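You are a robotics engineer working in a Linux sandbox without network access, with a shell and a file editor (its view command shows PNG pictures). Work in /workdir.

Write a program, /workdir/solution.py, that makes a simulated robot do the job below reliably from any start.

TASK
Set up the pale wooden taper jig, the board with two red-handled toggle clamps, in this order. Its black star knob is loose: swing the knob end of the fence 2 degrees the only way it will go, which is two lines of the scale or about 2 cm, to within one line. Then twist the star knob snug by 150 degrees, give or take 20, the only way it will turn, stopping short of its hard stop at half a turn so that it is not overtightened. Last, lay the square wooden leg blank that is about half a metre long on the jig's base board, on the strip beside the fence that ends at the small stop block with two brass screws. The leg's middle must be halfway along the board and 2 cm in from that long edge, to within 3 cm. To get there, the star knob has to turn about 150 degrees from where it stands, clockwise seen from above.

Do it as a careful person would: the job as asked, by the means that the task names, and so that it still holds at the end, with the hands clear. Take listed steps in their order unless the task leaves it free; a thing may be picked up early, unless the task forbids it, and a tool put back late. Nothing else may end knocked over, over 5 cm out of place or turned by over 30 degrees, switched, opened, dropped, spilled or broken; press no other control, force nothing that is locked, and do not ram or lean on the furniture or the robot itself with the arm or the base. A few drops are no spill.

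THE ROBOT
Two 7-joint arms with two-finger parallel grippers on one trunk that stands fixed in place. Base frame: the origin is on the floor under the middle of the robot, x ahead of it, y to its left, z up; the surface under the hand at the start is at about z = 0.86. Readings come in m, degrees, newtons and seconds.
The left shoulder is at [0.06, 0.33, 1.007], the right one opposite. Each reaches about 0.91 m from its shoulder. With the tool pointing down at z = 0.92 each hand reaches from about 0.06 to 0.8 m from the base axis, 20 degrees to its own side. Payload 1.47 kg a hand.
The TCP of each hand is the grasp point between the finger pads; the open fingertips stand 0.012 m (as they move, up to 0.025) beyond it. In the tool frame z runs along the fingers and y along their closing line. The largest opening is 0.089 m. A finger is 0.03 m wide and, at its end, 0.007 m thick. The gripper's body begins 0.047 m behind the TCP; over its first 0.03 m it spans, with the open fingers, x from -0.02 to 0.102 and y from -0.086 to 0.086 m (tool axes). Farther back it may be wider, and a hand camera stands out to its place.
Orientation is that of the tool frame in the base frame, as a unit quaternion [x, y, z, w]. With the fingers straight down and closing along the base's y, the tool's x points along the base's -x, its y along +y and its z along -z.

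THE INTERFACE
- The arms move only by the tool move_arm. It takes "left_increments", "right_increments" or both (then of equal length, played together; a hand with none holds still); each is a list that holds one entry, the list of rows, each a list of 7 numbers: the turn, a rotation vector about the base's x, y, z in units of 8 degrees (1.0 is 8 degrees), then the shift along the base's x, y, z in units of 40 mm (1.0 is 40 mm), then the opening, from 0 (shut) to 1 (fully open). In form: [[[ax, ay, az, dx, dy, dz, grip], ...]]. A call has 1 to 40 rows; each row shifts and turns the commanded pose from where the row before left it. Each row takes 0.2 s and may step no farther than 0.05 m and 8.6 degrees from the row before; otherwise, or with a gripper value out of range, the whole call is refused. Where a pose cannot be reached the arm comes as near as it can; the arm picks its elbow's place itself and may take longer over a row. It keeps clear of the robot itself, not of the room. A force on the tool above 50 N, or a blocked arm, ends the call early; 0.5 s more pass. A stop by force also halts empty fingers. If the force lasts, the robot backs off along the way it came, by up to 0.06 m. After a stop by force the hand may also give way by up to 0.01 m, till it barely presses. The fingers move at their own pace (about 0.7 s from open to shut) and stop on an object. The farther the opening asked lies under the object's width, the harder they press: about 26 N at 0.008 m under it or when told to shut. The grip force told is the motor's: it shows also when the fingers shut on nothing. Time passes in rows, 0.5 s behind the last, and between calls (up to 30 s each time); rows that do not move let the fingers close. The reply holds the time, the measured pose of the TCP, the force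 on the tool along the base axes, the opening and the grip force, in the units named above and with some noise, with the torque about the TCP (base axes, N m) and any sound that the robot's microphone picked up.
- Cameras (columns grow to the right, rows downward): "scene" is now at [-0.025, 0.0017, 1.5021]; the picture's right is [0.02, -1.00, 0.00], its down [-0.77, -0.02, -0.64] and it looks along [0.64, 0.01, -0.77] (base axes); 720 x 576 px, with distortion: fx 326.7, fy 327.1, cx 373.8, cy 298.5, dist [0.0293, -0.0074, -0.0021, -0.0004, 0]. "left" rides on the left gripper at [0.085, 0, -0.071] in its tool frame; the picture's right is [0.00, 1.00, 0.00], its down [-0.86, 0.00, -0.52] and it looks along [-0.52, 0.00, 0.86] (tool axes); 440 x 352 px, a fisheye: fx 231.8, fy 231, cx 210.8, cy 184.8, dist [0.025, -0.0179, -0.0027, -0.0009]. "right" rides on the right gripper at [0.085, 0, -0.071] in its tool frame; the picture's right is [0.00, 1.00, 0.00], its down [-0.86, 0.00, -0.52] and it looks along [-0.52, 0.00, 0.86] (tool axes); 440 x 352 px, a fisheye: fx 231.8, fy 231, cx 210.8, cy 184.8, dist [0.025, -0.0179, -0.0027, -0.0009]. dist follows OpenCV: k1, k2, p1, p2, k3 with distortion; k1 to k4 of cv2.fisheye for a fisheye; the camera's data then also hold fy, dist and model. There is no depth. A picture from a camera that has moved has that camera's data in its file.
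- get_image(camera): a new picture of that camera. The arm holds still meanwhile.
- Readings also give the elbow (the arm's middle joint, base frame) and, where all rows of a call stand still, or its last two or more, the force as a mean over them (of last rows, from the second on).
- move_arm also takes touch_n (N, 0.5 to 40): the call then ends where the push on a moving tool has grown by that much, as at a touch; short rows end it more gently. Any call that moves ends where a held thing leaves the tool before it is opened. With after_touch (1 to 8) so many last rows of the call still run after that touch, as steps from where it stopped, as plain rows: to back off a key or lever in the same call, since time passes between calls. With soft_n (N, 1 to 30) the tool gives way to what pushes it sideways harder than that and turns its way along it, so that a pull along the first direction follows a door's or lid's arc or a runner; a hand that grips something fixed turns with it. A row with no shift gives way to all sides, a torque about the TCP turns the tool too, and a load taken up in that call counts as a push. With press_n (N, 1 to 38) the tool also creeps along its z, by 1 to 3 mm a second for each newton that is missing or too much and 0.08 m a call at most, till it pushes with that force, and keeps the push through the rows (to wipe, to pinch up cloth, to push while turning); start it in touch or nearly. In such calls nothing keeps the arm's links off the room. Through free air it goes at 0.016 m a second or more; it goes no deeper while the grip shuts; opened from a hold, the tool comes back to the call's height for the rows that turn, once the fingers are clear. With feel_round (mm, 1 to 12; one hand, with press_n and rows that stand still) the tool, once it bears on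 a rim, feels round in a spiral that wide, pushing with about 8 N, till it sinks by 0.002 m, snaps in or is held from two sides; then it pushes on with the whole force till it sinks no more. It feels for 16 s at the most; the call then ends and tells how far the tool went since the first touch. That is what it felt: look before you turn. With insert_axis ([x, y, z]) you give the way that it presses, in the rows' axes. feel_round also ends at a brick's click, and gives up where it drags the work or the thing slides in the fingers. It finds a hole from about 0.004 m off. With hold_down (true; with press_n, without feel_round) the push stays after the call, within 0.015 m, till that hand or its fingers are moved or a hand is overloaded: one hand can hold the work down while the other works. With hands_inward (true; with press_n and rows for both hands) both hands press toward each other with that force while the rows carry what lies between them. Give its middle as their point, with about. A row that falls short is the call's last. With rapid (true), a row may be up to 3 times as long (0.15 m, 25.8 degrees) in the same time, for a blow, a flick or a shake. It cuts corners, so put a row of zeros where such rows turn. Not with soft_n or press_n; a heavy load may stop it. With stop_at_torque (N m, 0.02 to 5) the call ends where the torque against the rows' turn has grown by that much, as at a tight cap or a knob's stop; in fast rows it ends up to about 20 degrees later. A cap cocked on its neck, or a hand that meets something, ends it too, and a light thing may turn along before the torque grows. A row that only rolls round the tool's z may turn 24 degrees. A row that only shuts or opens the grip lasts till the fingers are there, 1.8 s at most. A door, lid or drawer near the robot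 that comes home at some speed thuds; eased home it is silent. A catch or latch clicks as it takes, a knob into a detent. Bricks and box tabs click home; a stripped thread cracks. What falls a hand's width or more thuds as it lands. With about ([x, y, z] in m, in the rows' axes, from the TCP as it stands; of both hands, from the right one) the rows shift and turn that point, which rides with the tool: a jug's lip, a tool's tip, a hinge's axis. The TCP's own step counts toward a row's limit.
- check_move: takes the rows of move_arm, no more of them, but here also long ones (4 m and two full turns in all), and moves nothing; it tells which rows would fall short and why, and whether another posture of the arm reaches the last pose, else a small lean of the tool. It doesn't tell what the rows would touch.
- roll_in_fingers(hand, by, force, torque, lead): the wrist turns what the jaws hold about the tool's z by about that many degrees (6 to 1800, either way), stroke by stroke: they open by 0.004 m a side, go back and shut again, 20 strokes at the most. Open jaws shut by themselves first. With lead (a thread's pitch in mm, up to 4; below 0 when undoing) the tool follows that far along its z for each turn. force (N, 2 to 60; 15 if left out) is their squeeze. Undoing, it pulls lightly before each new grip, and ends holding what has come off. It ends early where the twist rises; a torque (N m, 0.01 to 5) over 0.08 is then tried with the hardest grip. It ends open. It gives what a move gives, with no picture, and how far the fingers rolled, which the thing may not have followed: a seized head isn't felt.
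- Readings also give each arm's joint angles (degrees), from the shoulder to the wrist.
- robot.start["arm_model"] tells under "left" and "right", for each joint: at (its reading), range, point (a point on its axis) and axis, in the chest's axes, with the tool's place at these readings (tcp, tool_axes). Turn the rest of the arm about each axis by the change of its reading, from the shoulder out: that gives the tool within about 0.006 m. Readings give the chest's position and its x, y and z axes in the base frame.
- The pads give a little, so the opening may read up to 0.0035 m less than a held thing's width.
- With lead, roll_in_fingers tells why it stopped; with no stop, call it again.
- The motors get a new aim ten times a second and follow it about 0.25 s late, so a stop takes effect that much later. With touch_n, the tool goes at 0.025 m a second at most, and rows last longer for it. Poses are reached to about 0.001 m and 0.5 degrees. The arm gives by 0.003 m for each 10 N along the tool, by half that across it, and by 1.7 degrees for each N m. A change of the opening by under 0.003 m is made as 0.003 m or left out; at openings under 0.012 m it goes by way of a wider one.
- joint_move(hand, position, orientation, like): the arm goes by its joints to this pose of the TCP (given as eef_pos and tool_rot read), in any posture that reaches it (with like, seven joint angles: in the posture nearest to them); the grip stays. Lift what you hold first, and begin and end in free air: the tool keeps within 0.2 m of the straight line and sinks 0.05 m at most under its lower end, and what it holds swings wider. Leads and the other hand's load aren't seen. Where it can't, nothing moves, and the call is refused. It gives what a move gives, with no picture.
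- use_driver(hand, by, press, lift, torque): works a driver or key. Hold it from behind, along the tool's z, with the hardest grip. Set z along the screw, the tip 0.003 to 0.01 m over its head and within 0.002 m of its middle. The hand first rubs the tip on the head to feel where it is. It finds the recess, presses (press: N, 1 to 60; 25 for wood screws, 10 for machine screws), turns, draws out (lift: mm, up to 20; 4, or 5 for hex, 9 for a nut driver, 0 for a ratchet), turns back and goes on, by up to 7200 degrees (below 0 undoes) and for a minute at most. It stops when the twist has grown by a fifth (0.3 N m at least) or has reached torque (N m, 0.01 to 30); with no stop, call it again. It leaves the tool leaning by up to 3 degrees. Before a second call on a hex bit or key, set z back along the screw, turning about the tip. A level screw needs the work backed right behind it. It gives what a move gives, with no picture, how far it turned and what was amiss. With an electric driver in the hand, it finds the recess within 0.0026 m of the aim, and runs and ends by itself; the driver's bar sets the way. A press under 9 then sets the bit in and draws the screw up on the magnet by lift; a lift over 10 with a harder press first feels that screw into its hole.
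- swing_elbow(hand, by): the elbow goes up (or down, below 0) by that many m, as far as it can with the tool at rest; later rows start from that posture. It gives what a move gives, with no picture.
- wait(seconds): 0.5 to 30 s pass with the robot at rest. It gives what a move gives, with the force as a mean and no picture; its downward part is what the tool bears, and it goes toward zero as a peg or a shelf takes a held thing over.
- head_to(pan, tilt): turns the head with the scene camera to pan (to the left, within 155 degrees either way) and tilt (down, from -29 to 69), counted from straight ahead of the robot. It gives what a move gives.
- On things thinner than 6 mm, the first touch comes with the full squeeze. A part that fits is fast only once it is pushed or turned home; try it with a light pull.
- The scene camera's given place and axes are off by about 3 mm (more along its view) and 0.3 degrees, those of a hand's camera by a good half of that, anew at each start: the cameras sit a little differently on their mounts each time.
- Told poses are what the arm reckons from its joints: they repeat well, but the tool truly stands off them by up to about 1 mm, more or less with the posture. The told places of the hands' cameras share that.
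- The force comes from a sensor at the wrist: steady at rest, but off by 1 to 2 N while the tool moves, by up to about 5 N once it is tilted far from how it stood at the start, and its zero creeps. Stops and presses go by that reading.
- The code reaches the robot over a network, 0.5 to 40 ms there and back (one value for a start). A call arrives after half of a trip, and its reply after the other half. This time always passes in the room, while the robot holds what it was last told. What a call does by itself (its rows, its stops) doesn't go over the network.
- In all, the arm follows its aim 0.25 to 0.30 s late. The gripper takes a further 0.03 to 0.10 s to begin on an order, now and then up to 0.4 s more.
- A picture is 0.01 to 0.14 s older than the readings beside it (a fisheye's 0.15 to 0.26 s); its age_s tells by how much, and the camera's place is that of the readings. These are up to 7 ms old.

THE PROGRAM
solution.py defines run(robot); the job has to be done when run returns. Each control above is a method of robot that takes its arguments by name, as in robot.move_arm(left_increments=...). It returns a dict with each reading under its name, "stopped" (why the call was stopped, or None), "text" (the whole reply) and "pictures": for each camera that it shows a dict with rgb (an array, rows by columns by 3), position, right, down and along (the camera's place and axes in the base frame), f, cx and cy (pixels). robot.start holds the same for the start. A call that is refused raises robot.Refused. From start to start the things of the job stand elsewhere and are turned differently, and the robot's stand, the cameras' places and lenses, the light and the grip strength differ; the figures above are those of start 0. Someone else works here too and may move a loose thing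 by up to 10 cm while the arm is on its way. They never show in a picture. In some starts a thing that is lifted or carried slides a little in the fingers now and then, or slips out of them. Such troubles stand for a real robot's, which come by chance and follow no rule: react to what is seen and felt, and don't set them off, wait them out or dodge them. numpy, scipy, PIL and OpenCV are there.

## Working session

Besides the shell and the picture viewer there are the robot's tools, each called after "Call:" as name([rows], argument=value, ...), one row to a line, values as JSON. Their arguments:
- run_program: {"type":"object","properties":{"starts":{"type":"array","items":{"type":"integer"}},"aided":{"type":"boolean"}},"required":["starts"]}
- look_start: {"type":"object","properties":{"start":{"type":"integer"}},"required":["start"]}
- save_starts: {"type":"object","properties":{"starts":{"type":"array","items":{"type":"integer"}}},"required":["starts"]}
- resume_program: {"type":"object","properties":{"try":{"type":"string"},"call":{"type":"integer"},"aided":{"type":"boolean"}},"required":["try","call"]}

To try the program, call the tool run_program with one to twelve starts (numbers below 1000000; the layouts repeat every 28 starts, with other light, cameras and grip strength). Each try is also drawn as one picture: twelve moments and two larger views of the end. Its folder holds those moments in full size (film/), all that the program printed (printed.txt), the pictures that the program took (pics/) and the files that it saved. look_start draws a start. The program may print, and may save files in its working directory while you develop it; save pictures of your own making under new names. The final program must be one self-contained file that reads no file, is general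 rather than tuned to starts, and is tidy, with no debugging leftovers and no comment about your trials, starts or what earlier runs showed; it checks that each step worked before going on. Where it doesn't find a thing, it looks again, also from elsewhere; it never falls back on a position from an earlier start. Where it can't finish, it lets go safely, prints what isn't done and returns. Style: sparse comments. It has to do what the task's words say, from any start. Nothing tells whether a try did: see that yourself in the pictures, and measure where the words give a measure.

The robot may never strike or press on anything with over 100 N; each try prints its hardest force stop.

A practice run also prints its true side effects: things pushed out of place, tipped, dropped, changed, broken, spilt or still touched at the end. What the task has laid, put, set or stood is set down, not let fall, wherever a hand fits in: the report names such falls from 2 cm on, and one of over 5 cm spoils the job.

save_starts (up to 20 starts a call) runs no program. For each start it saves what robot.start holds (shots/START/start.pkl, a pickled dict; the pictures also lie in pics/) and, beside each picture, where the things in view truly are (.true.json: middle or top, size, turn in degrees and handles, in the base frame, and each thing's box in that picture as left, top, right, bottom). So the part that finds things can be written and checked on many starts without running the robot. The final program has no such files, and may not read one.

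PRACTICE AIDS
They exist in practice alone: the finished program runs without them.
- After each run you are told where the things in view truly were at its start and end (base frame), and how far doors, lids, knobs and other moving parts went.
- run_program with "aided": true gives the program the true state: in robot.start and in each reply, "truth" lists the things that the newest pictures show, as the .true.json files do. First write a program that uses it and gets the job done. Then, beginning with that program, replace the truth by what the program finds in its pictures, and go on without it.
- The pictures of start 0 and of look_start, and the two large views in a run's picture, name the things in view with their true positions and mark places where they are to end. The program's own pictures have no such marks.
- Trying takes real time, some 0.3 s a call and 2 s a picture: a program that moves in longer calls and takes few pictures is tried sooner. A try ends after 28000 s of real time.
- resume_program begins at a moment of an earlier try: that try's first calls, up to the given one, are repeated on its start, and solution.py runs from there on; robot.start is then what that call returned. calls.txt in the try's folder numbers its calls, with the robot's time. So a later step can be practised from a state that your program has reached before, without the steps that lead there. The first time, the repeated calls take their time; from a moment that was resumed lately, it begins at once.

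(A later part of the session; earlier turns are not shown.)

```bash
cd /workdir && sed -n 1,520p solution.py
```

```text
"""Set up the taper jig: swing its fence, snug its star knob, lay the leg blank on it.

Lengths are in metres, angles in degrees. A thing's pose is [x, y, yaw, z of its
underside, slope along its length]. The jig's own axes run along the board toward
the knob and across it, away from the strip that takes the leg.
"""
from collections import namedtuple

import cv2
import numpy as np
from scipy.linalg import block_diag
from scipy.spatial.transform import Rotation

BENCH_Z, BOARD_Z, FENCE_Z = 0.860, 0.878, 0.914
BOARD_LENGTH, BOARD_WIDTH, FENCE_WIDTH = 0.640, 0.234, 0.070
STRIP_EDGE = -BOARD_WIDTH / 2
PIVOT = np.array([-0.245, -0.023])
KNOB_ARM, KNOB_Z, KNOB_HEIGHT, LOBE_PITCH = 0.493, 0.932, 0.0115, 72.0
HANDLES, HANDLE_Z = np.array([[-0.13, 0.04], [0.12, 0.04]]), 0.962
LEG_LENGTH, LEG_SIDE = 0.483, 0.045

SWING, TWIST, LEG_PLACE = 2.0, 150.0, np.array([-0.005, STRIP_EDGE + 0.020])
MAX_STROKE, LOOSE_TWIST = 54.0, 70.0
CARRY_Z, CLEAR_Z, HOVER = BOARD_Z + 0.014, 1.04, 0.055

SHOULDERS = {"left": np.array([0.06, 0.33, 1.007]), "right": np.array([0.06, -0.33, 1.007])}
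WRIST_TO_TCP, WRIST_OFFSET, MAX_STRETCH, MIN_STRETCH = 0.247, 0.076, 0.634, 0.33
FULL_OPENING, FINGER_REACH, FINGER_WIDTH, FINGER_THICKNESS = 0.089, 0.0235, 0.030, 0.014
HAND_CAMERA = np.array([0.085, 0.0, -0.071])
UP = np.array([0.0, 0.0, 1.0])


class Failure(Exception):
    """A step cannot be finished."""


# ---------------------------------------------------------------- geometry

def heading(angle):
    return np.array([np.cos(np.radians(angle)), np.sin(np.radians(angle))])


def bearing(vector):
    return np.degrees(np.arctan2(vector[1], vector[0]))


def wrap(angle, period=360.0):
    return (angle + period / 2) % period - period / 2


def turned(xy, angle):
    xy = np.asarray(xy, float)
    c, s = heading(angle)
    return np.stack([c * xy[..., 0] - s * xy[..., 1], s * xy[..., 0] + c * xy[..., 1]], -1)


def to_base(pose, local):
    return pose[:2] + turned(local, pose[2])


def to_local(pose, xy):
    return turned(np.asarray(xy)[..., :2] - pose[:2], -pose[2])


def at_height(xy, z):
    xy = np.asarray(xy, float)
    return np.concatenate([xy, np.broadcast_to(z, xy.shape[:-1])[..., None]], -1)


def spin(angle):
    return Rotation.from_euler("z", angle, degrees=True)


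def tool(yaw, tilt):
    """Fingers down, the camera's side toward yaw, the fingertips leaning that way by tilt."""
    return Rotation.from_euler("ZYX", [yaw, -tilt, 180], degrees=True)


def grip_pose(xy, z, floor, yaw, tilt):
    """Tool pose with the fingers' centre line through (xy, z) and their lowest corner at floor."""
    rot = tool(yaw, tilt)
    axis = rot.apply(UP)
    tip_z = floor + FINGER_WIDTH / 2 * np.sin(np.radians(tilt))
    return at_height(xy, z) + axis * ((tip_z - z) / axis[2] - FINGER_REACH), rot


# ---------------------------------------------------------------- vision

OUTSIDE = -99.0
Shape = namedtuple("Shape", "points normals side height layer contrast slack")
Fit = namedtuple("Fit", "pose support sides least")


def box(length, width, height, layer, contrast, slack):
    """Outline of a box; sides 0 and 1 are the long ones, 2 and 3 the ends."""
    along = np.linspace(-1, 1, 48) * (length / 2 - 0.008)
    across = np.linspace(-1, 1, 12) * (width / 2 - 0.008)
    points = [(a, s * width / 2) for s in (-1, 1) for a in along]
    points += [(s * length / 2, b) for s in (-1, 1) for b in across]
    side = np.repeat(range(4), [48, 48, 12, 12])
    normals = np.array([[0.0, -1], [0, 1], [-1, 0], [1, 0]])[side]
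    return Shape(np.array(points), normals, side, height, layer, contrast, np.array(slack))


def star():
    """Outline of the knob, with a lobe along its yaw."""
    angle = np.arange(0, 360, 6.0)
    radius = 0.0181 + 0.0024 * np.cos(np.radians(5 * angle))
    points = (radius * heading(angle)).T
    normals = turned(np.roll(points, -1, 0) - np.roll(points, 1, 0), -90)
    normals /= np.linalg.norm(normals, axis=1, keepdims=True)
    return Shape(points, normals, (angle // 90).astype(int), KNOB_HEIGHT, "dark", 0.16,
                 np.array([0.01, 0.01, 30, 1e-5, 1e-5]))


BOARD = box(BOARD_LENGTH, BOARD_WIDTH, BOARD_Z - BENCH_Z, "pine", 0.10, [0.01, 0.01, 2, 1e-5, 1e-5])
LEG = box(LEG_LENGTH, LEG_SIDE, LEG_SIDE, "cherry", 0.12, [0.01, 0.01, 2, 0.01, 0.025])
KNOB = star()


def arm_chain(readings, side):
    """Corner points of an arm's links, from its mount to the wrist."""
    model = readings["arm_model"][side]
    points, axes = np.array(model["point"]), np.array(model["axis"])
    for i, change in enumerate(np.subtract(readings[side + "_joint angles"], model["at"])):
        turn = Rotation.from_rotvec(axes[i] * change, degrees=True)
        points[i:], axes[i:] = points[i] + turn.apply(points[i:] - points[i]), turn.apply(axes[i:])
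    forearm, wrist = (points[i] + axes[i] * (axes[i] @ (points[i - 1] - points[i])) for i in (4, 6))
    chain = np.array([points[0] - 0.22 * UP, *points[1:4], forearm, points[5], wrist, points[6]])
    return readings["chest position"] + chain @ np.array(readings["chest axes"])


def robot_balls(readings):
    """Balls (centre, radius) that cover both arms."""
    balls = []
    for side in SHOULDERS:
        tcp = np.array(readings[side + "_eef_pos"])
        rot = Rotation.from_quat(readings[side + "_tool_rot"])
        chain = arm_chain(readings, side)
        for a, b in zip(chain, chain[1:]):
            balls += [(centre, 0.075) for centre in np.linspace(a, b, int(np.linalg.norm(b - a) / 0.06) + 2)]
        half = readings[side + "_width"] / 2
        hand = [([0, 0, -0.10], 0.06), (HAND_CAMERA, 0.03)]
        hand += [([0, s * (half + out), z], radius) for s in (-1, 1) for out, z, radius in
                 ((0.008, 0.010, 0.018), (0.008, -0.008, 0.018), (0.012, -0.026, 0.02), (0.03, -0.052, 0.028))]
        balls += [(tcp + rot.apply(centre), radius) for centre, radius in hand]
    return balls


class View:
    """One picture as colour layers that are read at points of the room; NaN where the robot is in the way."""

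    def __init__(self, picture, readings):
        self.picture = picture
        self.origin = np.array(picture["position"], float)
        self.axes = np.array([picture["right"], picture["down"], picture["along"]], float)
        self.fisheye = picture.get("model") == "fisheye"
        self.focal = np.array([picture["f"], picture.get("fy", picture["f"])], float)
        self.centre = np.array([picture["cx"], picture["cy"]], float)
        rgb = cv2.GaussianBlur(np.asarray(picture["rgb"], np.float32), (0, 0), 0.8)
        shade, light = np.log(rgb + 15), np.log(rgb + 100)
        layers = {"pine": shade @ [-0.75, 1.75, -1], "red": shade @ [1, -1.7, 0.7],
                  "cherry": light @ [2.5, -3.5, 1], "dark": -rgb[..., 0] / 255}
        hidden = self._hidden(readings, rgb.shape[:2])
        self.layers = {name: np.where(hidden, np.nan, layer).astype(np.float32) for name, layer in layers.items()}

    def _hidden(self, readings, size):
        rows, columns = np.mgrid[1:size[0]:3, 1:size[1]:3]
        xy = (np.stack([columns, rows], -1) - self.centre) / self.focal
        radius = np.linalg.norm(xy, axis=-1) + 1e-9
        angle = radius if self.fisheye else np.arctan(radius)
        rays = at_height(xy * (np.sin(angle) / radius)[..., None], np.cos(angle)) @ self.axes
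        hidden = angle > 1.02
        for centre, ball_radius in robot_balls(readings):
            offset = centre - self.origin
            clear = offset @ offset - ball_radius ** 2
            if clear > 0:
                hidden |= rays @ offset > np.sqrt(clear)
        return cv2.resize(hidden.astype(np.uint8), size[::-1], interpolation=cv2.INTER_NEAREST) > 0

    def project(self, points):
        local = (points - self.origin) @ self.axes.T
        xy, z = local[..., :2], local[..., 2:]
        radius = np.linalg.norm(xy, axis=-1, keepdims=True) + 1e-9
        angle = np.arctan2(radius, z)
        k = np.append(self.picture.get("dist", []), np.zeros(5))
        if self.fisheye:
            xy = xy / radius * angle * np.polyval([k[3], k[2], k[1], k[0], 1], angle ** 2)
        else:
            xy = xy / np.maximum(z, 0.01)
            r2 = (xy ** 2).sum(-1, keepdims=True)
            tangential = np.array([k[3], k[2]])
            xy = xy * (np.polyval([k[4], k[1], k[0], 1], r2) + 2 * (xy @ tangential)[..., None]) + r2 * tangential
        return np.where(angle < 1.1, self.centre + self.focal * xy, OUTSIDE)

    def read(self, layer, points):
        """Layer values at a two-dimensional array of points."""
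        return cv2.remap(self.layers[layer], self.project(points).astype(np.float32), None,
                         cv2.INTER_LINEAR, borderValue=float("nan"))

    def plan(self, layer, z, cell=0.004):
        """The layer as a map of the plane at height z, and the place of each of its cells."""
        grid = np.stack(np.meshgrid(np.arange(-0.3, 1.15, cell), np.arange(-1.15, 1.15, cell)), -1)
        return self.read(layer, at_height(grid, z)), grid

    def cover(self, leg):
        """Hides the leg from the search for the board's edges."""
        half = LEG_SIDE / 2
        rings = [[[*to_base(leg, [along, across]), leg[3] + leg[4] * along + up]
                  for across in (-half, half) for up in (0, LEG_SIDE)]
                 for along in np.linspace(-LEG_LENGTH / 2, LEG_LENGTH / 2, 25)]
        pixels = self.project(np.array(rings))
        for piece in np.concatenate([pixels[:-1], pixels[1:]], 1):
            if (piece != OUTSIDE).all():
                cv2.fillConvexPoly(self.layers["pine"], cv2.convexHull(piece.round().astype(np.int32)), float("nan"))

    def silhouette(self, shape, poses):
        """Outline points and normals for each pose: lower edges of the faces that show, else upper edges."""
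        poses = np.atleast_2d(poses)[:, None]
        xy = poses[..., :2] + turned(shape.points, poses[..., 2])
        normals = turned(shape.normals, poses[..., 2])
        away = ((self.origin[:2] - xy) * normals).sum(-1) < 0
        z = poses[..., 3] + poses[..., 4] * shape.points[:, 0] + shape.height * away
        return at_height(xy, z), at_height(normals, 0.0)


def blobs(mask, grid, least):
    count, labels, stats, _ = cv2.connectedComponentsWithStats(mask.astype(np.uint8))
    return [grid[labels == i] for i in range(1, count) if stats[i, cv2.CC_STAT_AREA] >= least]


def outline_score(views, shape, poses, margin):
    """How much the colour inside each posed outline stands out from that outside."""
    total = 0
    for view in views:
        points, normals = view.silhouette(shape, poses)
        step = view.read(shape.layer, points - margin * normals) - view.read(shape.layer, points + margin * normals)
        total = total + np.nan_to_num(np.clip(step / shape.contrast, -0.5, 1)).mean(1)
    return total


def climb(views, shape, pose, margins):
    size = np.linalg.norm(shape.points, axis=1).max()
    steps = np.mgrid[-2:3, -2:3, -2:3].reshape(3, -1).T
    for margin in margins:
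        poses = np.tile(pose, (len(steps), 1))
        poses[:, :3] += steps * margin * np.array([0.7, 0.7, np.degrees(0.7 / size)])
        pose = poses[np.argmax(outline_score(views, shape, poses, margin) - 0.002 * (steps ** 2).sum(1))]
    return pose


def edge_offsets(view, shape, pose, window):
    """Per outline point: offset of the nearby edge (NaN if none), its noise, visibility, pose Jacobian."""
    points, normals = (a[0] for a in view.silhouette(shape, pose))
    gain = np.linalg.norm(view.project(points + 0.001 * normals) - view.project(points), axis=1)
    pixel = 0.001 / np.clip(gain, 0.1, 5)
    count = int(min(60, 2 * window / pixel.min() + 6))
    offsets = pixel[:, None] * np.arange(-count - 3, count + 4) / 2
    profile = view.read(shape.layer, points[:, None] + offsets[..., None] * normals[:, None])
    drop, offsets = profile[:, :-6] - profile[:, 6:], offsets[:, 3:-3]
    visible = np.isfinite(drop[:, count - 1:count + 2]).all(1)
    drop = np.nan_to_num(drop)
    span = (window + 3 * pixel)[:, None]
    # A step counts for less where the colour has already fallen farther in, as at a gap's far side.
    fallen = np.nan_to_num(np.fmax.accumulate(profile, 1) - profile)[:, :-6] / shape.contrast
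    peak = np.argmax(drop * np.maximum(1 - (offsets / span) ** 4, 0) * np.clip(1.3 - fallen, 0.2, 1), 1)[:, None]
    strength = np.take_along_axis(drop, peak, 1)
    weight = np.maximum(drop - 0.6 * strength, 0) * (np.abs(np.arange(2 * count + 1) - peak) <= 5) + 1e-12
    found = visible & (strength[:, 0] > 0.3 * shape.contrast)
    offset = np.where(found, (weight * offsets).sum(1) / weight.sum(1), np.nan)
    sight = points - view.origin
    noise = 0.5 * pixel + 0.003 * np.linalg.norm(sight, axis=1)
    parallax = (sight * normals).sum(1) / -sight[:, 2]
    lever = (turned(shape.points, 90) * shape.normals).sum(1) * np.pi / 180
    jacobian = np.column_stack([normals[:, :2], lever, parallax, parallax * shape.points[:, 0]])
    return offset, noise, visible, jacobian


def refine(views, shape, pose, windows):
    """Robust least squares of the outline on the edges. Each side is met (1), missed (-1) or hidden (0)."""
    prior = np.array(pose, float)
    pose = prior.copy()
    # Each camera may sit a little off its given place, which shifts all that it sees alike.
    drift = [0.008 * np.linalg.norm(view.origin - pose[[0, 1, 3]]) for view in views]
    stiffness = np.append(shape.slack, np.repeat(drift, 2)) ** -2.0
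    for window in windows:
        offset, noise, visible, blocks = zip(*(edge_offsets(view, shape, pose, window) for view in views))
        offset, noise, visible = map(np.concatenate, (offset, noise, visible))
        jacobian = np.hstack([np.vstack(blocks), block_diag(*(block[:, :2] for block in blocks))])
        found, offset, change = np.isfinite(offset), np.nan_to_num(offset), np.zeros(len(stiffness))
        pull = stiffness * np.append(prior - pose, change[5:])
        for spread in (0.008, window, window / 2, window / 4, 0, 0):
            misfit = (offset - jacobian @ change) / (noise + spread)
            weighted = jacobian.T * found / (noise * (1 + misfit ** 2)) ** 2
            change = np.linalg.solve(weighted @ jacobian + np.diag(stiffness), weighted @ offset + pull)
        pose += change[:5]
    met = found & (np.abs(offset - jacobian @ change) < 0.0008 + 1.6 * noise)
    side = np.tile(shape.side, len(views))
    hits, seen = np.bincount(side, met), np.bincount(side, visible)
    sides = np.where(hits >= np.maximum(4, 0.4 * seen), 1, np.where(seen >= 8, -1, 0))
    hits, seen = met.reshape(len(views), -1).sum(1), visible.reshape(len(views), -1).sum(1)
    return Fit(pose, hits.sum() / max(seen.sum(), 10), sides, ((hits + 3) / (seen + 3)).min())


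def handle_redness(views, poses):
    """Strongest red at each toggle handle of each jig pose; NaN for a handle out of sight."""
    poses = np.atleast_2d(poses)[:, None]
    patch = np.mgrid[-1:2, -1:2].reshape(2, -1).T * [0.008, 0.018]
    xy = poses[..., :2] + turned((HANDLES[:, None] + patch).reshape(-1, 2), poses[..., 2])
    red = np.array([view.read("red", at_height(xy, HANDLE_Z)) for view in views]).reshape(len(views), -1, 2, 9)
    strongest = np.nan_to_num(red).max((0, 3))
    return np.where(np.isfinite(red).all(3).any(0) | (strongest > 0.35), strongest, np.nan)


def find_jig(views, hint=None):
    """Pose of the pale board that carries the red handles, or None."""
    guesses = []
    for view in views:
        red, grid = view.plan("red", HANDLE_Z)
        spots = [cells.mean(0) for cells in blobs(red > 0.42, grid, 8) if len(cells) < 300]
        guesses += [[*(spot - turned(handle, yaw)), yaw, BENCH_Z, 0]
                    for spot in spots[:40] for handle in HANDLES for yaw in range(-180, 180, 5)]
    starts = [] if hint is None else [hint]
    if guesses:
        guesses = np.array(guesses)
        score = outline_score(views, BOARD, guesses, 0.022) / len(views)
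        score += 0.15 * np.nan_to_num(np.clip(handle_redness(views, guesses) / 0.2 - 1, -1, 1)).sum(1)
        starts += [climb(views, BOARD, guesses[i], (0.016, 0.008, 0.005)) for i in np.argsort(-score)[:3]]
    best, best_score = None, 0
    for rank, start in enumerate(starts):
        fit = refine(views, BOARD, start, (0.008, 0.004, 0.002))
        red = handle_redness(views, fit.pose)[0]
        known = hint is not None and rank == 0
        handles, ends = (red > 0.3).any(), fit.sides[2:]
        placed = (handles or ends.sum() >= 0) if known else (handles and ends.max() > 0)
        if fit.support > 0.5 and fit.sides[:2].max() > 0 and placed and not (red < 0.3).any():
            score = outline_score(views, BOARD, fit.pose, 0.006)[0] * (1.1 if known else 1)
            if score > best_score:
                best, best_score = fit.pose, score
    return best


def find_knob(view, places):
    """Pose of the star knob close to one of the places, or None."""
    guesses = np.array([[*xy, yaw, KNOB_Z, 0] for xy in places for yaw in range(0, 72, 12)])
    start = guesses[np.argmax(outline_score([view], KNOB, guesses, 0.005))]
    start = climb([view], KNOB, start, (0.004, 0.002))
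    trials = start + np.outer(np.arange(-36, 36, 4), [0, 0, 1, 0, 0])
    fit = refine([view], KNOB, trials[np.argmax(outline_score([view], KNOB, trials, 0.0015))], (0.002, 0.001, 0.001))
    return fit.pose if fit.support > 0.7 and fit.sides.sum() >= 2 else None


def find_legs(views, hint=None):
    """Fits of the reddish bars that may be the leg, the best first. An end may be hidden."""
    starts = [] if hint is None else [hint]
    for view in views:
        cherry, grid = view.plan("cherry", BENCH_Z + 0.03)
        for level in np.arange(0.04, 0.4, 0.04):
            mask = cv2.morphologyEx((cherry > level).astype(np.uint8), cv2.MORPH_OPEN, np.ones((6, 6), np.uint8))
            for cells in blobs(mask, grid, 300):
                centre, size, yaw = cv2.minAreaRect(cells.astype(np.float32))
                yaw, unseen = yaw + 90 * (size[1] > size[0]), LEG_LENGTH - max(size)
                if min(size) > 0.13 or not -0.07 < unseen < 0.33:
                    continue
                for shift in (0,) if unseen < 0.04 else (-unseen / 2, unseen / 2):
                    xy = centre + shift * heading(yaw)
                    near = hint is None or np.linalg.norm(xy - hint[:2]) < 0.2
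                    if near and all(np.linalg.norm(start[:2] - xy) > 0.015 for start in starts):
                        starts.append(np.array([*xy, yaw, BENCH_Z + 0.005, 0]))
    fits = []
    for start in starts:
        known = start is hint
        start = start if known else climb(views, LEG, start, (0.014, 0.007))
        fit = refine(views, LEG, start, (0.012, 0.006, 0.003, 0.002))
        outlined = fit.sides[:2].sum() == 2 and fit.sides[2:].sum() >= (0 if known else 1)
        if fit.support > 0.6 and outlined and abs(fit.pose[3] - BOARD_Z) < 0.045:
            if known and fit.least > 0.85 and fit.sides.min() >= 0:
                return [fit]
            fits.append(fit)
    return sorted(fits, key=lambda fit: -fit.support - fit.least - 0.15 * fit.sides.sum())


def fence_angle(jig, knob):
    return -bearing(to_local(jig, knob) - PIVOT)


def pointing(leg, yaw):
    """The same leg pose, counted from the end that lies toward yaw."""
    flipped = abs(wrap(leg[2] - yaw)) > 90
    return np.array([leg[0], leg[1], yaw + wrap(leg[2] - yaw, 180), leg[3], -leg[4] if flipped else leg[4]])


def leg_frame(leg):
    return at_height(leg[:2], leg[3]), Rotation.from_euler("ZY", [np.radians(leg[2]), -np.arctan(leg[4])])


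# ---------------------------------------------------------------- arms

class Arm:
    def __init__(self, robot, readings, side):
        self.robot, self.readings, self.side = robot, readings, side
        self.sign = 1 if side == "left" else -1
        self.shoulder = SHOULDERS[side]
        self.opening = FULL_OPENING
        self.pos, self.rot = self.measured()

    def measured(self):
        pos, rot = (self.readings[self.side + name] for name in ("_eef_pos", "_tool_rot"))
        return np.array(pos), Rotation.from_quat(rot)

    def holds(self, width):
        return abs(self.readings[self.side + "_width"] - width) < 0.005

    def direction(self, xy):
        return bearing(xy[:2] - self.shoulder[:2])

    def stretch(self, pos, rot):
        """Distance from shoulder to wrist that a tool pose needs."""
        axis = rot.apply(UP)
        flange = pos - WRIST_TO_TCP * axis - self.shoulder
        return np.hypot(flange @ axis, np.linalg.norm(np.cross(flange, axis)) - WRIST_OFFSET)

    def drawn_in(self, pos, rot):
        """The pose, shifted toward the shoulder until it is in reach."""
        while self.stretch(pos, rot) > MAX_STRETCH and np.linalg.norm((pos - self.shoulder)[:2]) > 0.2:
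            pos = pos - at_height(0.004 * heading(self.direction(pos)), 0.0)
        return pos, rot

    def follow(self, poses, **stops):
        """Goes through the poses; tells whether it got to the last one without being stopped."""
        poses = poses + poses[-1:]
        for first in range(0, len(poses), 40):
            rows, pos, rot = [], self.pos, self.rot
            for next_pos, next_rot in poses[first:first + 40]:
                turn = (next_rot * rot.inv()).as_rotvec(degrees=True)
                rows.append(np.r_[turn / 8, (next_pos - pos) / 0.04, self.opening / FULL_OPENING].tolist())
                pos, rot = next_pos, next_rot
            reply = self.robot.move_arm(**{self.side + "_increments": [rows]}, **stops)
            self.readings.update(reply)
            real_pos, real_rot = self.measured()
            if reply["stopped"] or np.linalg.norm(real_pos - pos) > 0.005 or (real_rot * rot.inv()).magnitude() > 0.05:
                self.pos, self.rot = real_pos, real_rot
                return False
            self.pos, self.rot = pos, rot
        return True

    def line(self, pos, rot, pace=0.03, **stops):
        turn = (rot * self.rot.inv()).as_rotvec()
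        count = int(max(np.linalg.norm(pos - self.pos), 0.26 * np.linalg.norm(turn)) / pace) + 1
        return self.follow([(self.pos + (pos - self.pos) * t, Rotation.from_rotvec(turn * t) * self.rot)
                            for t in np.linspace(0, 1, count + 1)[1:]], **stops)

    def feel(self, pos, rot, force=4.0):
        """A slow straight move that ends at a touch."""
        return self.line(pos, rot, pace=0.005, touch_n=force)

    def swivel(self, xy, angle, count, shift=(0.0, 0.0), **stops):
        """Turns about the upright axis through xy, which moves by shift early on."""
        centre, shift = at_height(xy, 0.0), at_height(shift, 0.0)
        return self.follow([(centre + min(3 * t, 1) * shift + spin(t * angle).apply(self.pos - centre),
                             spin(t * angle) * self.rot) for t in np.linspace(0, 1, count + 1)[1:]], **stops)

    def jaws(self, opening, shift=0.0):
        self.opening = min(opening, FULL_OPENING)
        self.follow([(self.pos + shift, self.rot)] * 2)

    def rise(self, z=CLEAR_Z):
        if self.pos[2] < CLEAR_Z - HOVER:
            self.line(self.pos + HOVER * UP, self.rot, pace=0.012)
        if self.pos[2] < z - 0.005:
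            self.line(*self.drawn_in(at_height(self.pos[:2], z), self.rot))

    def hover(self, pos, rot):
        """Comes down to just above a grip pose."""
        self.line(*self.drawn_in(at_height(pos[:2], CLEAR_Z), rot))
        return self.feel(pos + HOVER * UP, rot)

    def station(self, direction, distance):
        """Takes a plain posture, high above the bench, that points in the direction."""
        self.rise(1.17)
        start = self.direction(self.pos)
        near, goal = (at_height(self.shoulder[:2] + distance * heading(angle), 1.21) for angle in (start, direction))
        for lift in (0.0, 0.02, 0.04):
            try:
                self.readings.update(self.robot.joint_move(
                    hand=self.side, position=(goal + lift * UP).tolist(),
                    orientation=tool(direction, 20).as_quat().tolist(),
                    like=[float(-self.sign * direction), 0, 0, 95, 0, 80, 0]))
            except self.robot.Refused:
                continue
            self.pos, self.rot = self.measured()
            return
        self.line(near, self.rot)
        self.swivel(self.shoulder[:2], direction - start, 39)


class Load:
    """How the leg sits in a hand."""

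    def __init__(self, arm, leg):
        pos, rot = leg_frame(leg)
        self.arm, self.offset, self.turn = arm, rot.inv().apply(arm.pos - pos), rot.inv() * arm.rot

    def hand_pose(self, leg):
        pos, rot = leg_frame(leg)
        return pos + rot.apply(self.offset), rot * self.turn

    def leg_pose(self):
        rot = self.arm.rot * self.turn.inv()
        pos, axis = self.arm.pos - rot.apply(self.offset), rot.apply([1, 0, 0])
        return np.array([pos[0], pos[1], bearing(axis), pos[2], axis[2]])

    def overlap(self):
        """How far the fingertips reach down the leg's sides."""
        return LEG_SIDE - (self.offset + self.turn.apply(FINGER_REACH * UP))[2]


# ---------------------------------------------------------------- the job

class Job:
```

```bash
cd /workdir && sed -n 520,962p solution.py
```

```text
class Job:
    def __init__(self, robot):
        self.robot, self.readings = robot, dict(robot.start)
        self.arms = [Arm(robot, self.readings, side) for side in SHOULDERS]
        self.ahead = self.readings["head pan, tilt"][0]
        self.working = self.load = self.jig = self.leg = None
        self.fence = self.twist = 0.0
        self.first_fence = self.first_lobe = None
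        self.jig_lost = True

    # ---- looking

    def view(self, camera):
        return View(self.robot.get_image(camera=camera)["pictures"][camera], self.readings)

    def face(self, pan):
        self.readings.update(self.robot.head_to(pan=float(np.clip(pan, -150, 150)), tilt=46.0))

    def park(self, arm):
        arm.station(arm.sign * np.clip(70 + arm.sign * self.ahead, 55, 115), 0.5)
        if arm is self.working:
            self.working = None

    def use(self, arm, xy):
        if self.working not in (None, arm):
            self.park(self.working)
        if self.working is None:
            arm.station(arm.direction(xy), 0.45)
            self.working = arm

    def overview(self, arm, xy, yaw, height):
        """A picture from the hand's camera straight above a place."""
        self.use(arm, xy)
        arm.rise()
        for tilt in (33, 25, 15, 5):
            rot = tool(yaw, tilt)
            pos = at_height(xy, height) - rot.apply(HAND_CAMERA)
            if arm.stretch(pos, rot) > MIN_STRETCH:
                break
        arm.opening = FULL_OPENING
        if not arm.line(*arm.drawn_in(pos, rot)):
            arm.station(arm.direction(xy), 0.45)
            arm.line(*arm.drawn_in(pos, rot))
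        return self.view(arm.side)

    def outlooks(self):
        """Pictures from ever more places: the head first, then each hand."""
        for pan in (0, 35, -35):
            if self.working:
                self.park(self.working)
            self.face(self.ahead + pan)
            view = self.view("scene")
            if pan:
                self.face(self.ahead)
            yield view
        for arm in sorted(self.arms, key=lambda a: -a.sign * self.ahead):
            for turn, distance in ((0, 0.35), (-35, 0.45), (0, 0.58), (35, 0.45)):
                direction = np.clip(self.ahead + turn - 20 * arm.sign, -65, 65)
                yield self.overview(arm, arm.shoulder[:2] + distance * heading(direction), direction, 1.32)

    def search_jig(self):
        for view in self.outlooks():
            jig = find_jig([view])
            if jig is not None:
                self.jig, self.ahead, self.jig_lost = jig, bearing(jig), False
                self.face(self.ahead)
                return
        raise Failure("the taper jig is nowhere to be seen")

    # ---- fence and knob

    def knob_place(self, fence):
        return to_base(self.jig, PIVOT + KNOB_ARM * heading(-fence))

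    def look_at_knob(self):
        """Measures the fence's angle and the knob's twist; gives the arm that serves the knob, and its pose."""
        for attempt in range(5):
            place = self.knob_place(self.fence)
            arm = min(self.arms, key=lambda a: np.linalg.norm(place - a.shoulder[:2]) - 0.02 * (a is self.working))
            view = self.overview(arm, place, self.jig[2] + 90 + (0, 12, -12)[attempt % 3], 1.15 + 0.01 * attempt)
            jig = find_jig([view], self.jig)
            if jig is None:
                self.search_jig()
                continue
            self.jig = jig
            knob = find_knob(view, [self.knob_place(angle) for angle in np.arange(-0.5, 6, 0.5)])
            if knob is None or np.linalg.norm(knob[:2] - place) > 0.03:
                continue
            self.fence = fence_angle(jig, knob)
            lobe = knob[2] - jig[2] + self.fence
            if self.first_fence is None:
                self.first_fence, self.first_lobe = self.fence, lobe
            self.twist += wrap(self.first_lobe - lobe - self.twist, LOBE_PITCH)
            return arm, knob
        raise Failure("the star knob is not to be seen")

    def take_knob(self, arm, knob, stroke):
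        """Grips the knob with one pad on a lobe, ready for a clockwise stroke; gives its axis, or None."""
        span = np.copysign(MAX_STROKE, stroke)
        yaw = arm.direction(knob) + span / 2
        yaw += wrap(knob[2] + 90 - yaw, LOBE_PITCH / 2)
        yaws = (yaw - span, yaw)

        def grip(xy, yaw, tilt):
            return grip_pose(xy, KNOB_Z + KNOB_HEIGHT / 2, FENCE_Z + 0.006, yaw, tilt)

        for tilt in range(20, 50, 3):
            poses = [grip(knob[:2], y, tilt) for y in yaws]
            if max(arm.stretch(pos + HOVER * UP, rot) for pos, rot in poses) < MAX_STRETCH:
                break
        arm.opening = 0.064
        sightings = []
        for pos, rot in poses:
            arrived = arm.line(pos + HOVER * UP, rot) if sightings else arm.hover(pos, rot)
            seen = find_knob(self.view(arm.side), [knob[:2]]) if arrived else None
            if seen is None or np.linalg.norm(seen[:2] - knob[:2]) > 0.008:
                return None
            sightings.append(complex(*seen[:2]))
        # The camera's mounting error turns with the hand, so two sightings cancel it.
        first, second = np.exp(1j * np.radians(yaws))
        axis = sightings[1] - second * (sightings[1] - sightings[0]) / (second - first)
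        axis = np.array([axis.real, axis.imag])
        lobe = min((yaw - 90, yaw + 90), key=lambda a: abs(wrap(a - knob[2], LOBE_PITCH)))
        if not arm.feel(*grip(axis + 0.0017 * heading(lobe), yaw, tilt)):
            return None
        arm.jaws(0.0)
        if not arm.holds(0.040):
            arm.jaws(0.064)
            return None
        return axis

    def swing_missing(self):
        return self.first_fence + SWING - self.fence

    def swing_fence(self):
        for _ in range(7):
            arm, knob = self.look_at_knob()
            missing = self.swing_missing()
            if abs(missing) < 0.25:
                return
            if self.take_knob(arm, knob, 0.0) is not None:
                arm.swivel(to_base(self.jig, PIVOT), -missing, 8, touch_n=12.0)
                arm.jaws(0.064)
                self.fence += missing
        raise Failure("the fence does not come to its line")

    def twist_knob(self, goal):
        """Twists in strokes shorter than a lobe's pitch, so that a picture tells how far each one went."""
        for _ in range(9):
            meant = self.fence
            arm, knob = self.look_at_knob()
            missing = goal - self.twist
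            if abs(missing) < 6:
                return
            stroke = missing / np.ceil(abs(missing) / MAX_STROKE)
            axis = self.take_knob(arm, knob, stroke)
            if axis is None:
                continue
            # While the knob is loose the fence creeps with each stroke, so the hand steers against that.
            creep = self.fence - meant
            steer = np.clip(self.swing_missing() - creep, -1, 1) if stroke > 0 and self.twist < LOOSE_TWIST else 0.0
            before, shift = arm.rot, self.knob_place(self.fence + steer) - self.knob_place(self.fence)
            arm.swivel(axis, -stroke, 12, shift, stop_at_torque=1.2)
            self.twist -= 0.7 * (arm.rot * before.inv()).as_rotvec(degrees=True)[2]
            self.fence += steer
            arm.jaws(0.064)
        raise Failure("the star knob does not turn far enough")

    def snug_knob(self):
        self.twist_knob(TWIST)
        for _ in range(2):
            if abs(self.swing_missing()) > 0.75:
                self.twist_knob(8.0)
                self.swing_fence()
                self.twist_knob(TWIST)
        if abs(self.swing_missing()) > 1:
            raise Failure("the fence does not stay at its line")

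    # ---- leg

    def fence_face(self, along):
        """Where the fence's near face is, across the board."""
        return PIVOT[1] - FENCE_WIDTH / 2 - (along - PIVOT[0]) * np.tan(np.radians(self.fence))

    def leg_at(self, across, z):
        """Leg pose halfway along the board, parallel to the fence."""
        return np.array([*to_base(self.jig, [LEG_PLACE[0], across]), self.jig[2] - self.fence, z, 0.0])

    def ground(self, leg):
        return BOARD_Z if to_local(self.jig, leg)[1] > STRIP_EDGE - LEG_SIDE / 2 else BENCH_Z

    def leg_on_strip(self):
        along, across = to_local(self.jig, self.leg)
        return (abs(along) < LEG_LENGTH / 2 and STRIP_EDGE + 0.003 < across < self.fence_face(along) - 0.015
                and abs(self.leg[3] - BOARD_Z) < 0.014)

    def leg_miss(self):
        return np.abs(to_local(self.jig, self.leg) - LEG_PLACE)

    def leg_grip(self):
        """Arm, turn from the leg's yaw and tilt that serve best both where the leg lies and where it goes."""
        choices = []
        for arm in self.arms:
            for turn in (0, 180):
                for tilt in range(15, 45, 5):
                    stretch, wrist = [], []
                    for leg in (self.leg, self.leg_at(LEG_PLACE[1], BOARD_Z)):
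                        pos, rot = grip_pose(leg[:2], leg[3] + LEG_SIDE, leg[3] + LEG_SIDE + 0.04, leg[2] + turn, tilt)
                        stretch.append(arm.stretch(pos, rot))
                        wrist.append(abs(wrap(leg[2] + turn - arm.direction(leg))))
                    cost = (tilt + 30 * max(stretch) + 0.1 * max(wrist) - 5 * (arm is self.working)
                            + 3000 * max(0, max(stretch) - MAX_STRETCH) + 100 * max(0, MIN_STRETCH - min(stretch)))
                    choices.append((cost, arm, turn, tilt))
        return min(choices, key=lambda choice: choice[0])[1:]

    def legs_in(self, views, hint=None):
        """Likely legs on the strip's side of the jig, those close to it first."""
        fits = [fit for fit in find_legs(views, hint) if to_local(self.jig, fit.pose)[1] < 0]
        return sorted(fits, key=lambda fit: np.linalg.norm(fit.pose[:2] - self.jig[:2]) > BOARD_LENGTH)

    def sight(self, arm_view, expected, whole=False):
        """Finds the leg, if need be its whole outline, and the jig beside it; tells whether that worked."""
        views = [arm_view, self.view("scene")]
        fits = [fit for fit in self.legs_in(views, expected) if not whole or (fit.least > 0.7 and fit.sides.min() > 0)]
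        if not fits:
            return False
        self.leg = pointing(fits[0].pose, self.jig[2])
        for view in views:
            view.cover(self.leg)
        jig = find_jig(views, self.jig)
        if jig is None:
            self.jig_lost = to_local(self.jig, self.leg)[1] > STRIP_EDGE - 0.15
            return not self.jig_lost
        along, across = to_local(self.jig, jig)
        if not self.leg_on_strip() or np.hypot(along, across) > 0.02:
            self.jig = jig
        elif whole:
            # A leg on the strip hides the board's near edge, but not its ends.
            self.jig = np.array([*to_base(self.jig, [along, 0.0]), *self.jig[2:]])
        return True

    def confirm_leg(self):
        """Looks for the whole leg from straight above where it should be."""
        for aside in (0.0, -0.04, 0.02):
            if self.jig_lost:
                self.search_jig()
            expected = self.leg
            view = self.overview(self.leg_grip()[0], to_base(expected, [0.0, aside]), expected[2] + 90, 1.22)
            if self.sight(view, expected, whole=True) and np.linalg.norm(self.leg[:2] - expected[:2]) < 0.05:
                return True
        return False

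    def look_at_leg(self):
        if self.leg is not None and self.confirm_leg():
            return
        for _ in range(2):
            tried = []
            for view in self.outlooks():
                for fit in self.legs_in([view]):
                    if all(np.linalg.norm(fit.pose[:2] - xy) > 0.05 for xy in tried):
                        tried.append(fit.pose[:2])
                        self.leg = pointing(fit.pose, self.jig[2])
                        if self.confirm_leg():
                            return
        raise Failure("the leg blank is nowhere to be seen")

    def take_leg(self, floor, far_room):
        """Grips the leg's middle, the fingertips down to floor and the far pad within far_room of it."""
        arm, turn, tilt = self.leg_grip()
        self.use(arm, self.leg)
        before, near_room = self.leg, 0.037
        far_room = min(far_room, near_room)
        arm.opening = near_room + far_room

        def grip(leg):
            xy = to_base(leg, [0.0, (far_room - near_room) / 2])
            return grip_pose(xy, (floor + leg[3] + LEG_SIDE) / 2, floor, leg[2] + turn, tilt)

        pos, rot = grip(before)
        lift = max(before[3] + LEG_SIDE + 0.025 - floor, 0.035)
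        if not arm.hover(pos + (lift - HOVER) * UP, rot):
            return False
        jig = self.jig
        if not self.sight(self.view(arm.side), before):
            return False
        moved = to_local(before, self.leg)
        if (np.abs(moved) > [0.02, 0.008]).any() or np.linalg.norm(self.jig[:2] - jig[:2]) > 0.015:
            return False
        self.leg[:2] = to_base(before, [0.0, moved[1]])
        if not arm.feel(*grip(self.leg)):
            return False
        arm.jaws(0.0)
        if not arm.holds(LEG_SIDE):
            arm.jaws(near_room + far_room)
            return False
        self.leg[:2] += turned([0.0, to_local(self.leg, arm.pos)[1]], self.leg[2])
        self.leg[3] = min(self.leg[3], self.ground(self.leg))
        self.load = Load(arm, self.leg)
        return True

    def sight_load(self):
        """Measures how the leg sits in the hand now; tells whether it is still held well."""
        arm, expected = self.load.arm, self.load.leg_pose()
        if not arm.holds(LEG_SIDE) or not self.sight(self.view(arm.side), expected):
            return False
        # A held leg may sink in the fingers, but does not rise.
        self.leg[3] = min(self.leg[3], expected[3])
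        load = Load(arm, self.leg)
        if load.overlap() < 0.012 or (np.abs(load.offset[:2]) > [0.06, 0.01]).any() or abs(self.leg[4]) > 0.12:
            return False
        self.load = load
        return True

    def line_up(self):
        """Carries the leg, low over the bench, to its place in front of the strip."""
        arm = self.load.arm
        for _ in range(5):
            if not self.sight_load():
                return False
            goal = self.leg_at(STRIP_EDGE - 0.058, CARRY_Z)
            if (np.abs(self.leg - goal) < [0.008, 0.008, 1.5, 0.005, 0.02]).all():
                return True
            level = np.array([*self.leg[:3], CARRY_Z, 0.0])
            if not (np.abs(self.leg - level) < [1, 1, 1, 0.004, 0.015]).all():
                arm.line(*self.load.hand_pose(level), pace=0.008)
            corners = to_base(level, [[end * LEG_LENGTH / 2, LEG_SIDE / 2] for end in (-1, 1)])
            close = to_local(self.jig, corners)[:, 1].max() - (STRIP_EDGE - 0.018)
            if close > 0:
                level[:2] -= close * heading(self.jig[2] + 90)
                arm.feel(*self.load.hand_pose(level), force=6.0)
            if arm.holds(LEG_SIDE):
                arm.line(*self.load.hand_pose(goal), pace=0.015)
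        return False

    def bring_in(self):
        """Moves the leg over the strip, as far in as leaves the far finger room beside the fence."""
        arm = self.load.arm
        for clearance in (0.003, 0.004, 0.005):
            if not self.line_up():
                return
            outside = arm.pos, arm.rot
            across = self.fence_face(0.0) - clearance - FINGER_THICKNESS - LEG_SIDE / 2
            pos, rot = self.load.hand_pose(self.leg_at(across, CARRY_Z))
            if arm.feel(pos, rot) or not arm.holds(LEG_SIDE):
                return
            if np.linalg.norm(arm.pos - pos) < 0.004:
                arm.line(arm.pos - at_height(0.002 * heading(self.jig[2] + 90), 0.0), rot)
                return
            arm.line(*outside, pace=0.012)

    def set_down(self):
        """Lowers the leg until something bears it, and lets go."""
        arm, outward = self.load.arm, at_height(-heading(self.jig[2] + 90), 0.0)

        def height():
            leg = self.load.leg_pose()
            return leg[3] - self.ground(leg)

        for attempt in range(3):
            if not arm.holds(LEG_SIDE) or height() < 0.004:
                break
            if attempt:
                # An early touch is a sunken leg, a low end, or the far finger on the fence.
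                if not self.sight_load() or height() < 0.005:
                    break
                pos, rot = self.load.hand_pose(np.append(self.leg[:4], 0.0))
                arm.line(pos + 0.0015 * outward, rot, pace=0.005)
            arm.feel(arm.pos - (height() + 0.012) * UP, arm.rot, force=5.0)
        self.leg, self.load = self.load.leg_pose(), None
        arm.jaws(LEG_SIDE + 0.0045, 0.001 * outward)
        arm.rise()

    def carry_leg(self):
        along, across = to_local(self.jig, self.leg)
        floor, far_room = BENCH_Z + 0.008, STRIP_EDGE - across - FINGER_THICKNESS - 0.003
        if far_room < LEG_SIDE / 2 + 0.006:
            floor, far_room = BOARD_Z + 0.004, self.fence_face(along) - across - FINGER_THICKNESS - 0.003
        if far_room < LEG_SIDE / 2:
            raise Failure("there is no room for a finger beside the leg blank")
        if self.take_leg(floor, far_room):
            self.load.arm.line(*self.load.hand_pose(np.array([*self.leg[:3], CARRY_Z, 0.0])), pace=0.008)
            self.bring_in()
            self.set_down()

    def slide_leg(self):
        """Slides the leg home on the board, held by the rim that stands above the fence."""
        if self.take_leg(FENCE_Z + 0.002, 0.032):
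            arm, goal = self.load.arm, self.leg_at(LEG_PLACE[1], self.leg[3])
            goal[4] = self.leg[4]
            arm.feel(*self.load.hand_pose(goal), force=11.0)
            self.leg, self.load = self.load.leg_pose(), None
            arm.jaws(0.06)
            arm.rise()

    def lay_leg(self):
        slides = 0
        for _ in range(20):
            self.look_at_leg()
            if not self.leg_on_strip():
                self.carry_leg()
            elif (self.leg_miss() < [0.007, 0.004]).all() or slides == 3:
                break
            else:
                self.slide_leg()
                slides += 1
        else:
            self.look_at_leg()
        if not self.leg_on_strip() or np.linalg.norm(self.leg_miss()) > 0.025:
            raise Failure("the leg blank does not come to lie at its place")

    # ---- start and end

    def prepare(self):
        for arm in self.arms:
            self.park(arm)
        self.search_jig()

    def clear_hands(self):
        if self.load:
            self.set_down()
        if self.working:
            if self.working.opening == 0:
                self.working.jaws(0.064)
            self.park(self.working)


def run(robot):
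    job = Job(robot)
    steps = [("finding the jig", job.prepare), ("swinging the fence", job.swing_fence),
             ("snugging the star knob", job.snug_knob), ("laying the leg blank", job.lay_leg)]
    try:
        while steps:
            steps[0][1]()
            steps.pop(0)
        along, across = to_local(job.jig, job.leg)
        print(f"Done: fence swung {job.fence - job.first_fence:.1f} degrees, knob twisted {job.twist:.0f} degrees, "
              f"leg {1000 * along:.0f} mm off halfway and {1000 * (across - STRIP_EDGE):.0f} mm in from the edge.")
    except Exception as trouble:
        print(f"Not done: {', '.join(name for name, _ in steps)} ({trouble}).")
    try:
        job.clear_hands()
    except robot.Refused as trouble:
        print(f"Not done: clearing the hands ({trouble}).")
```

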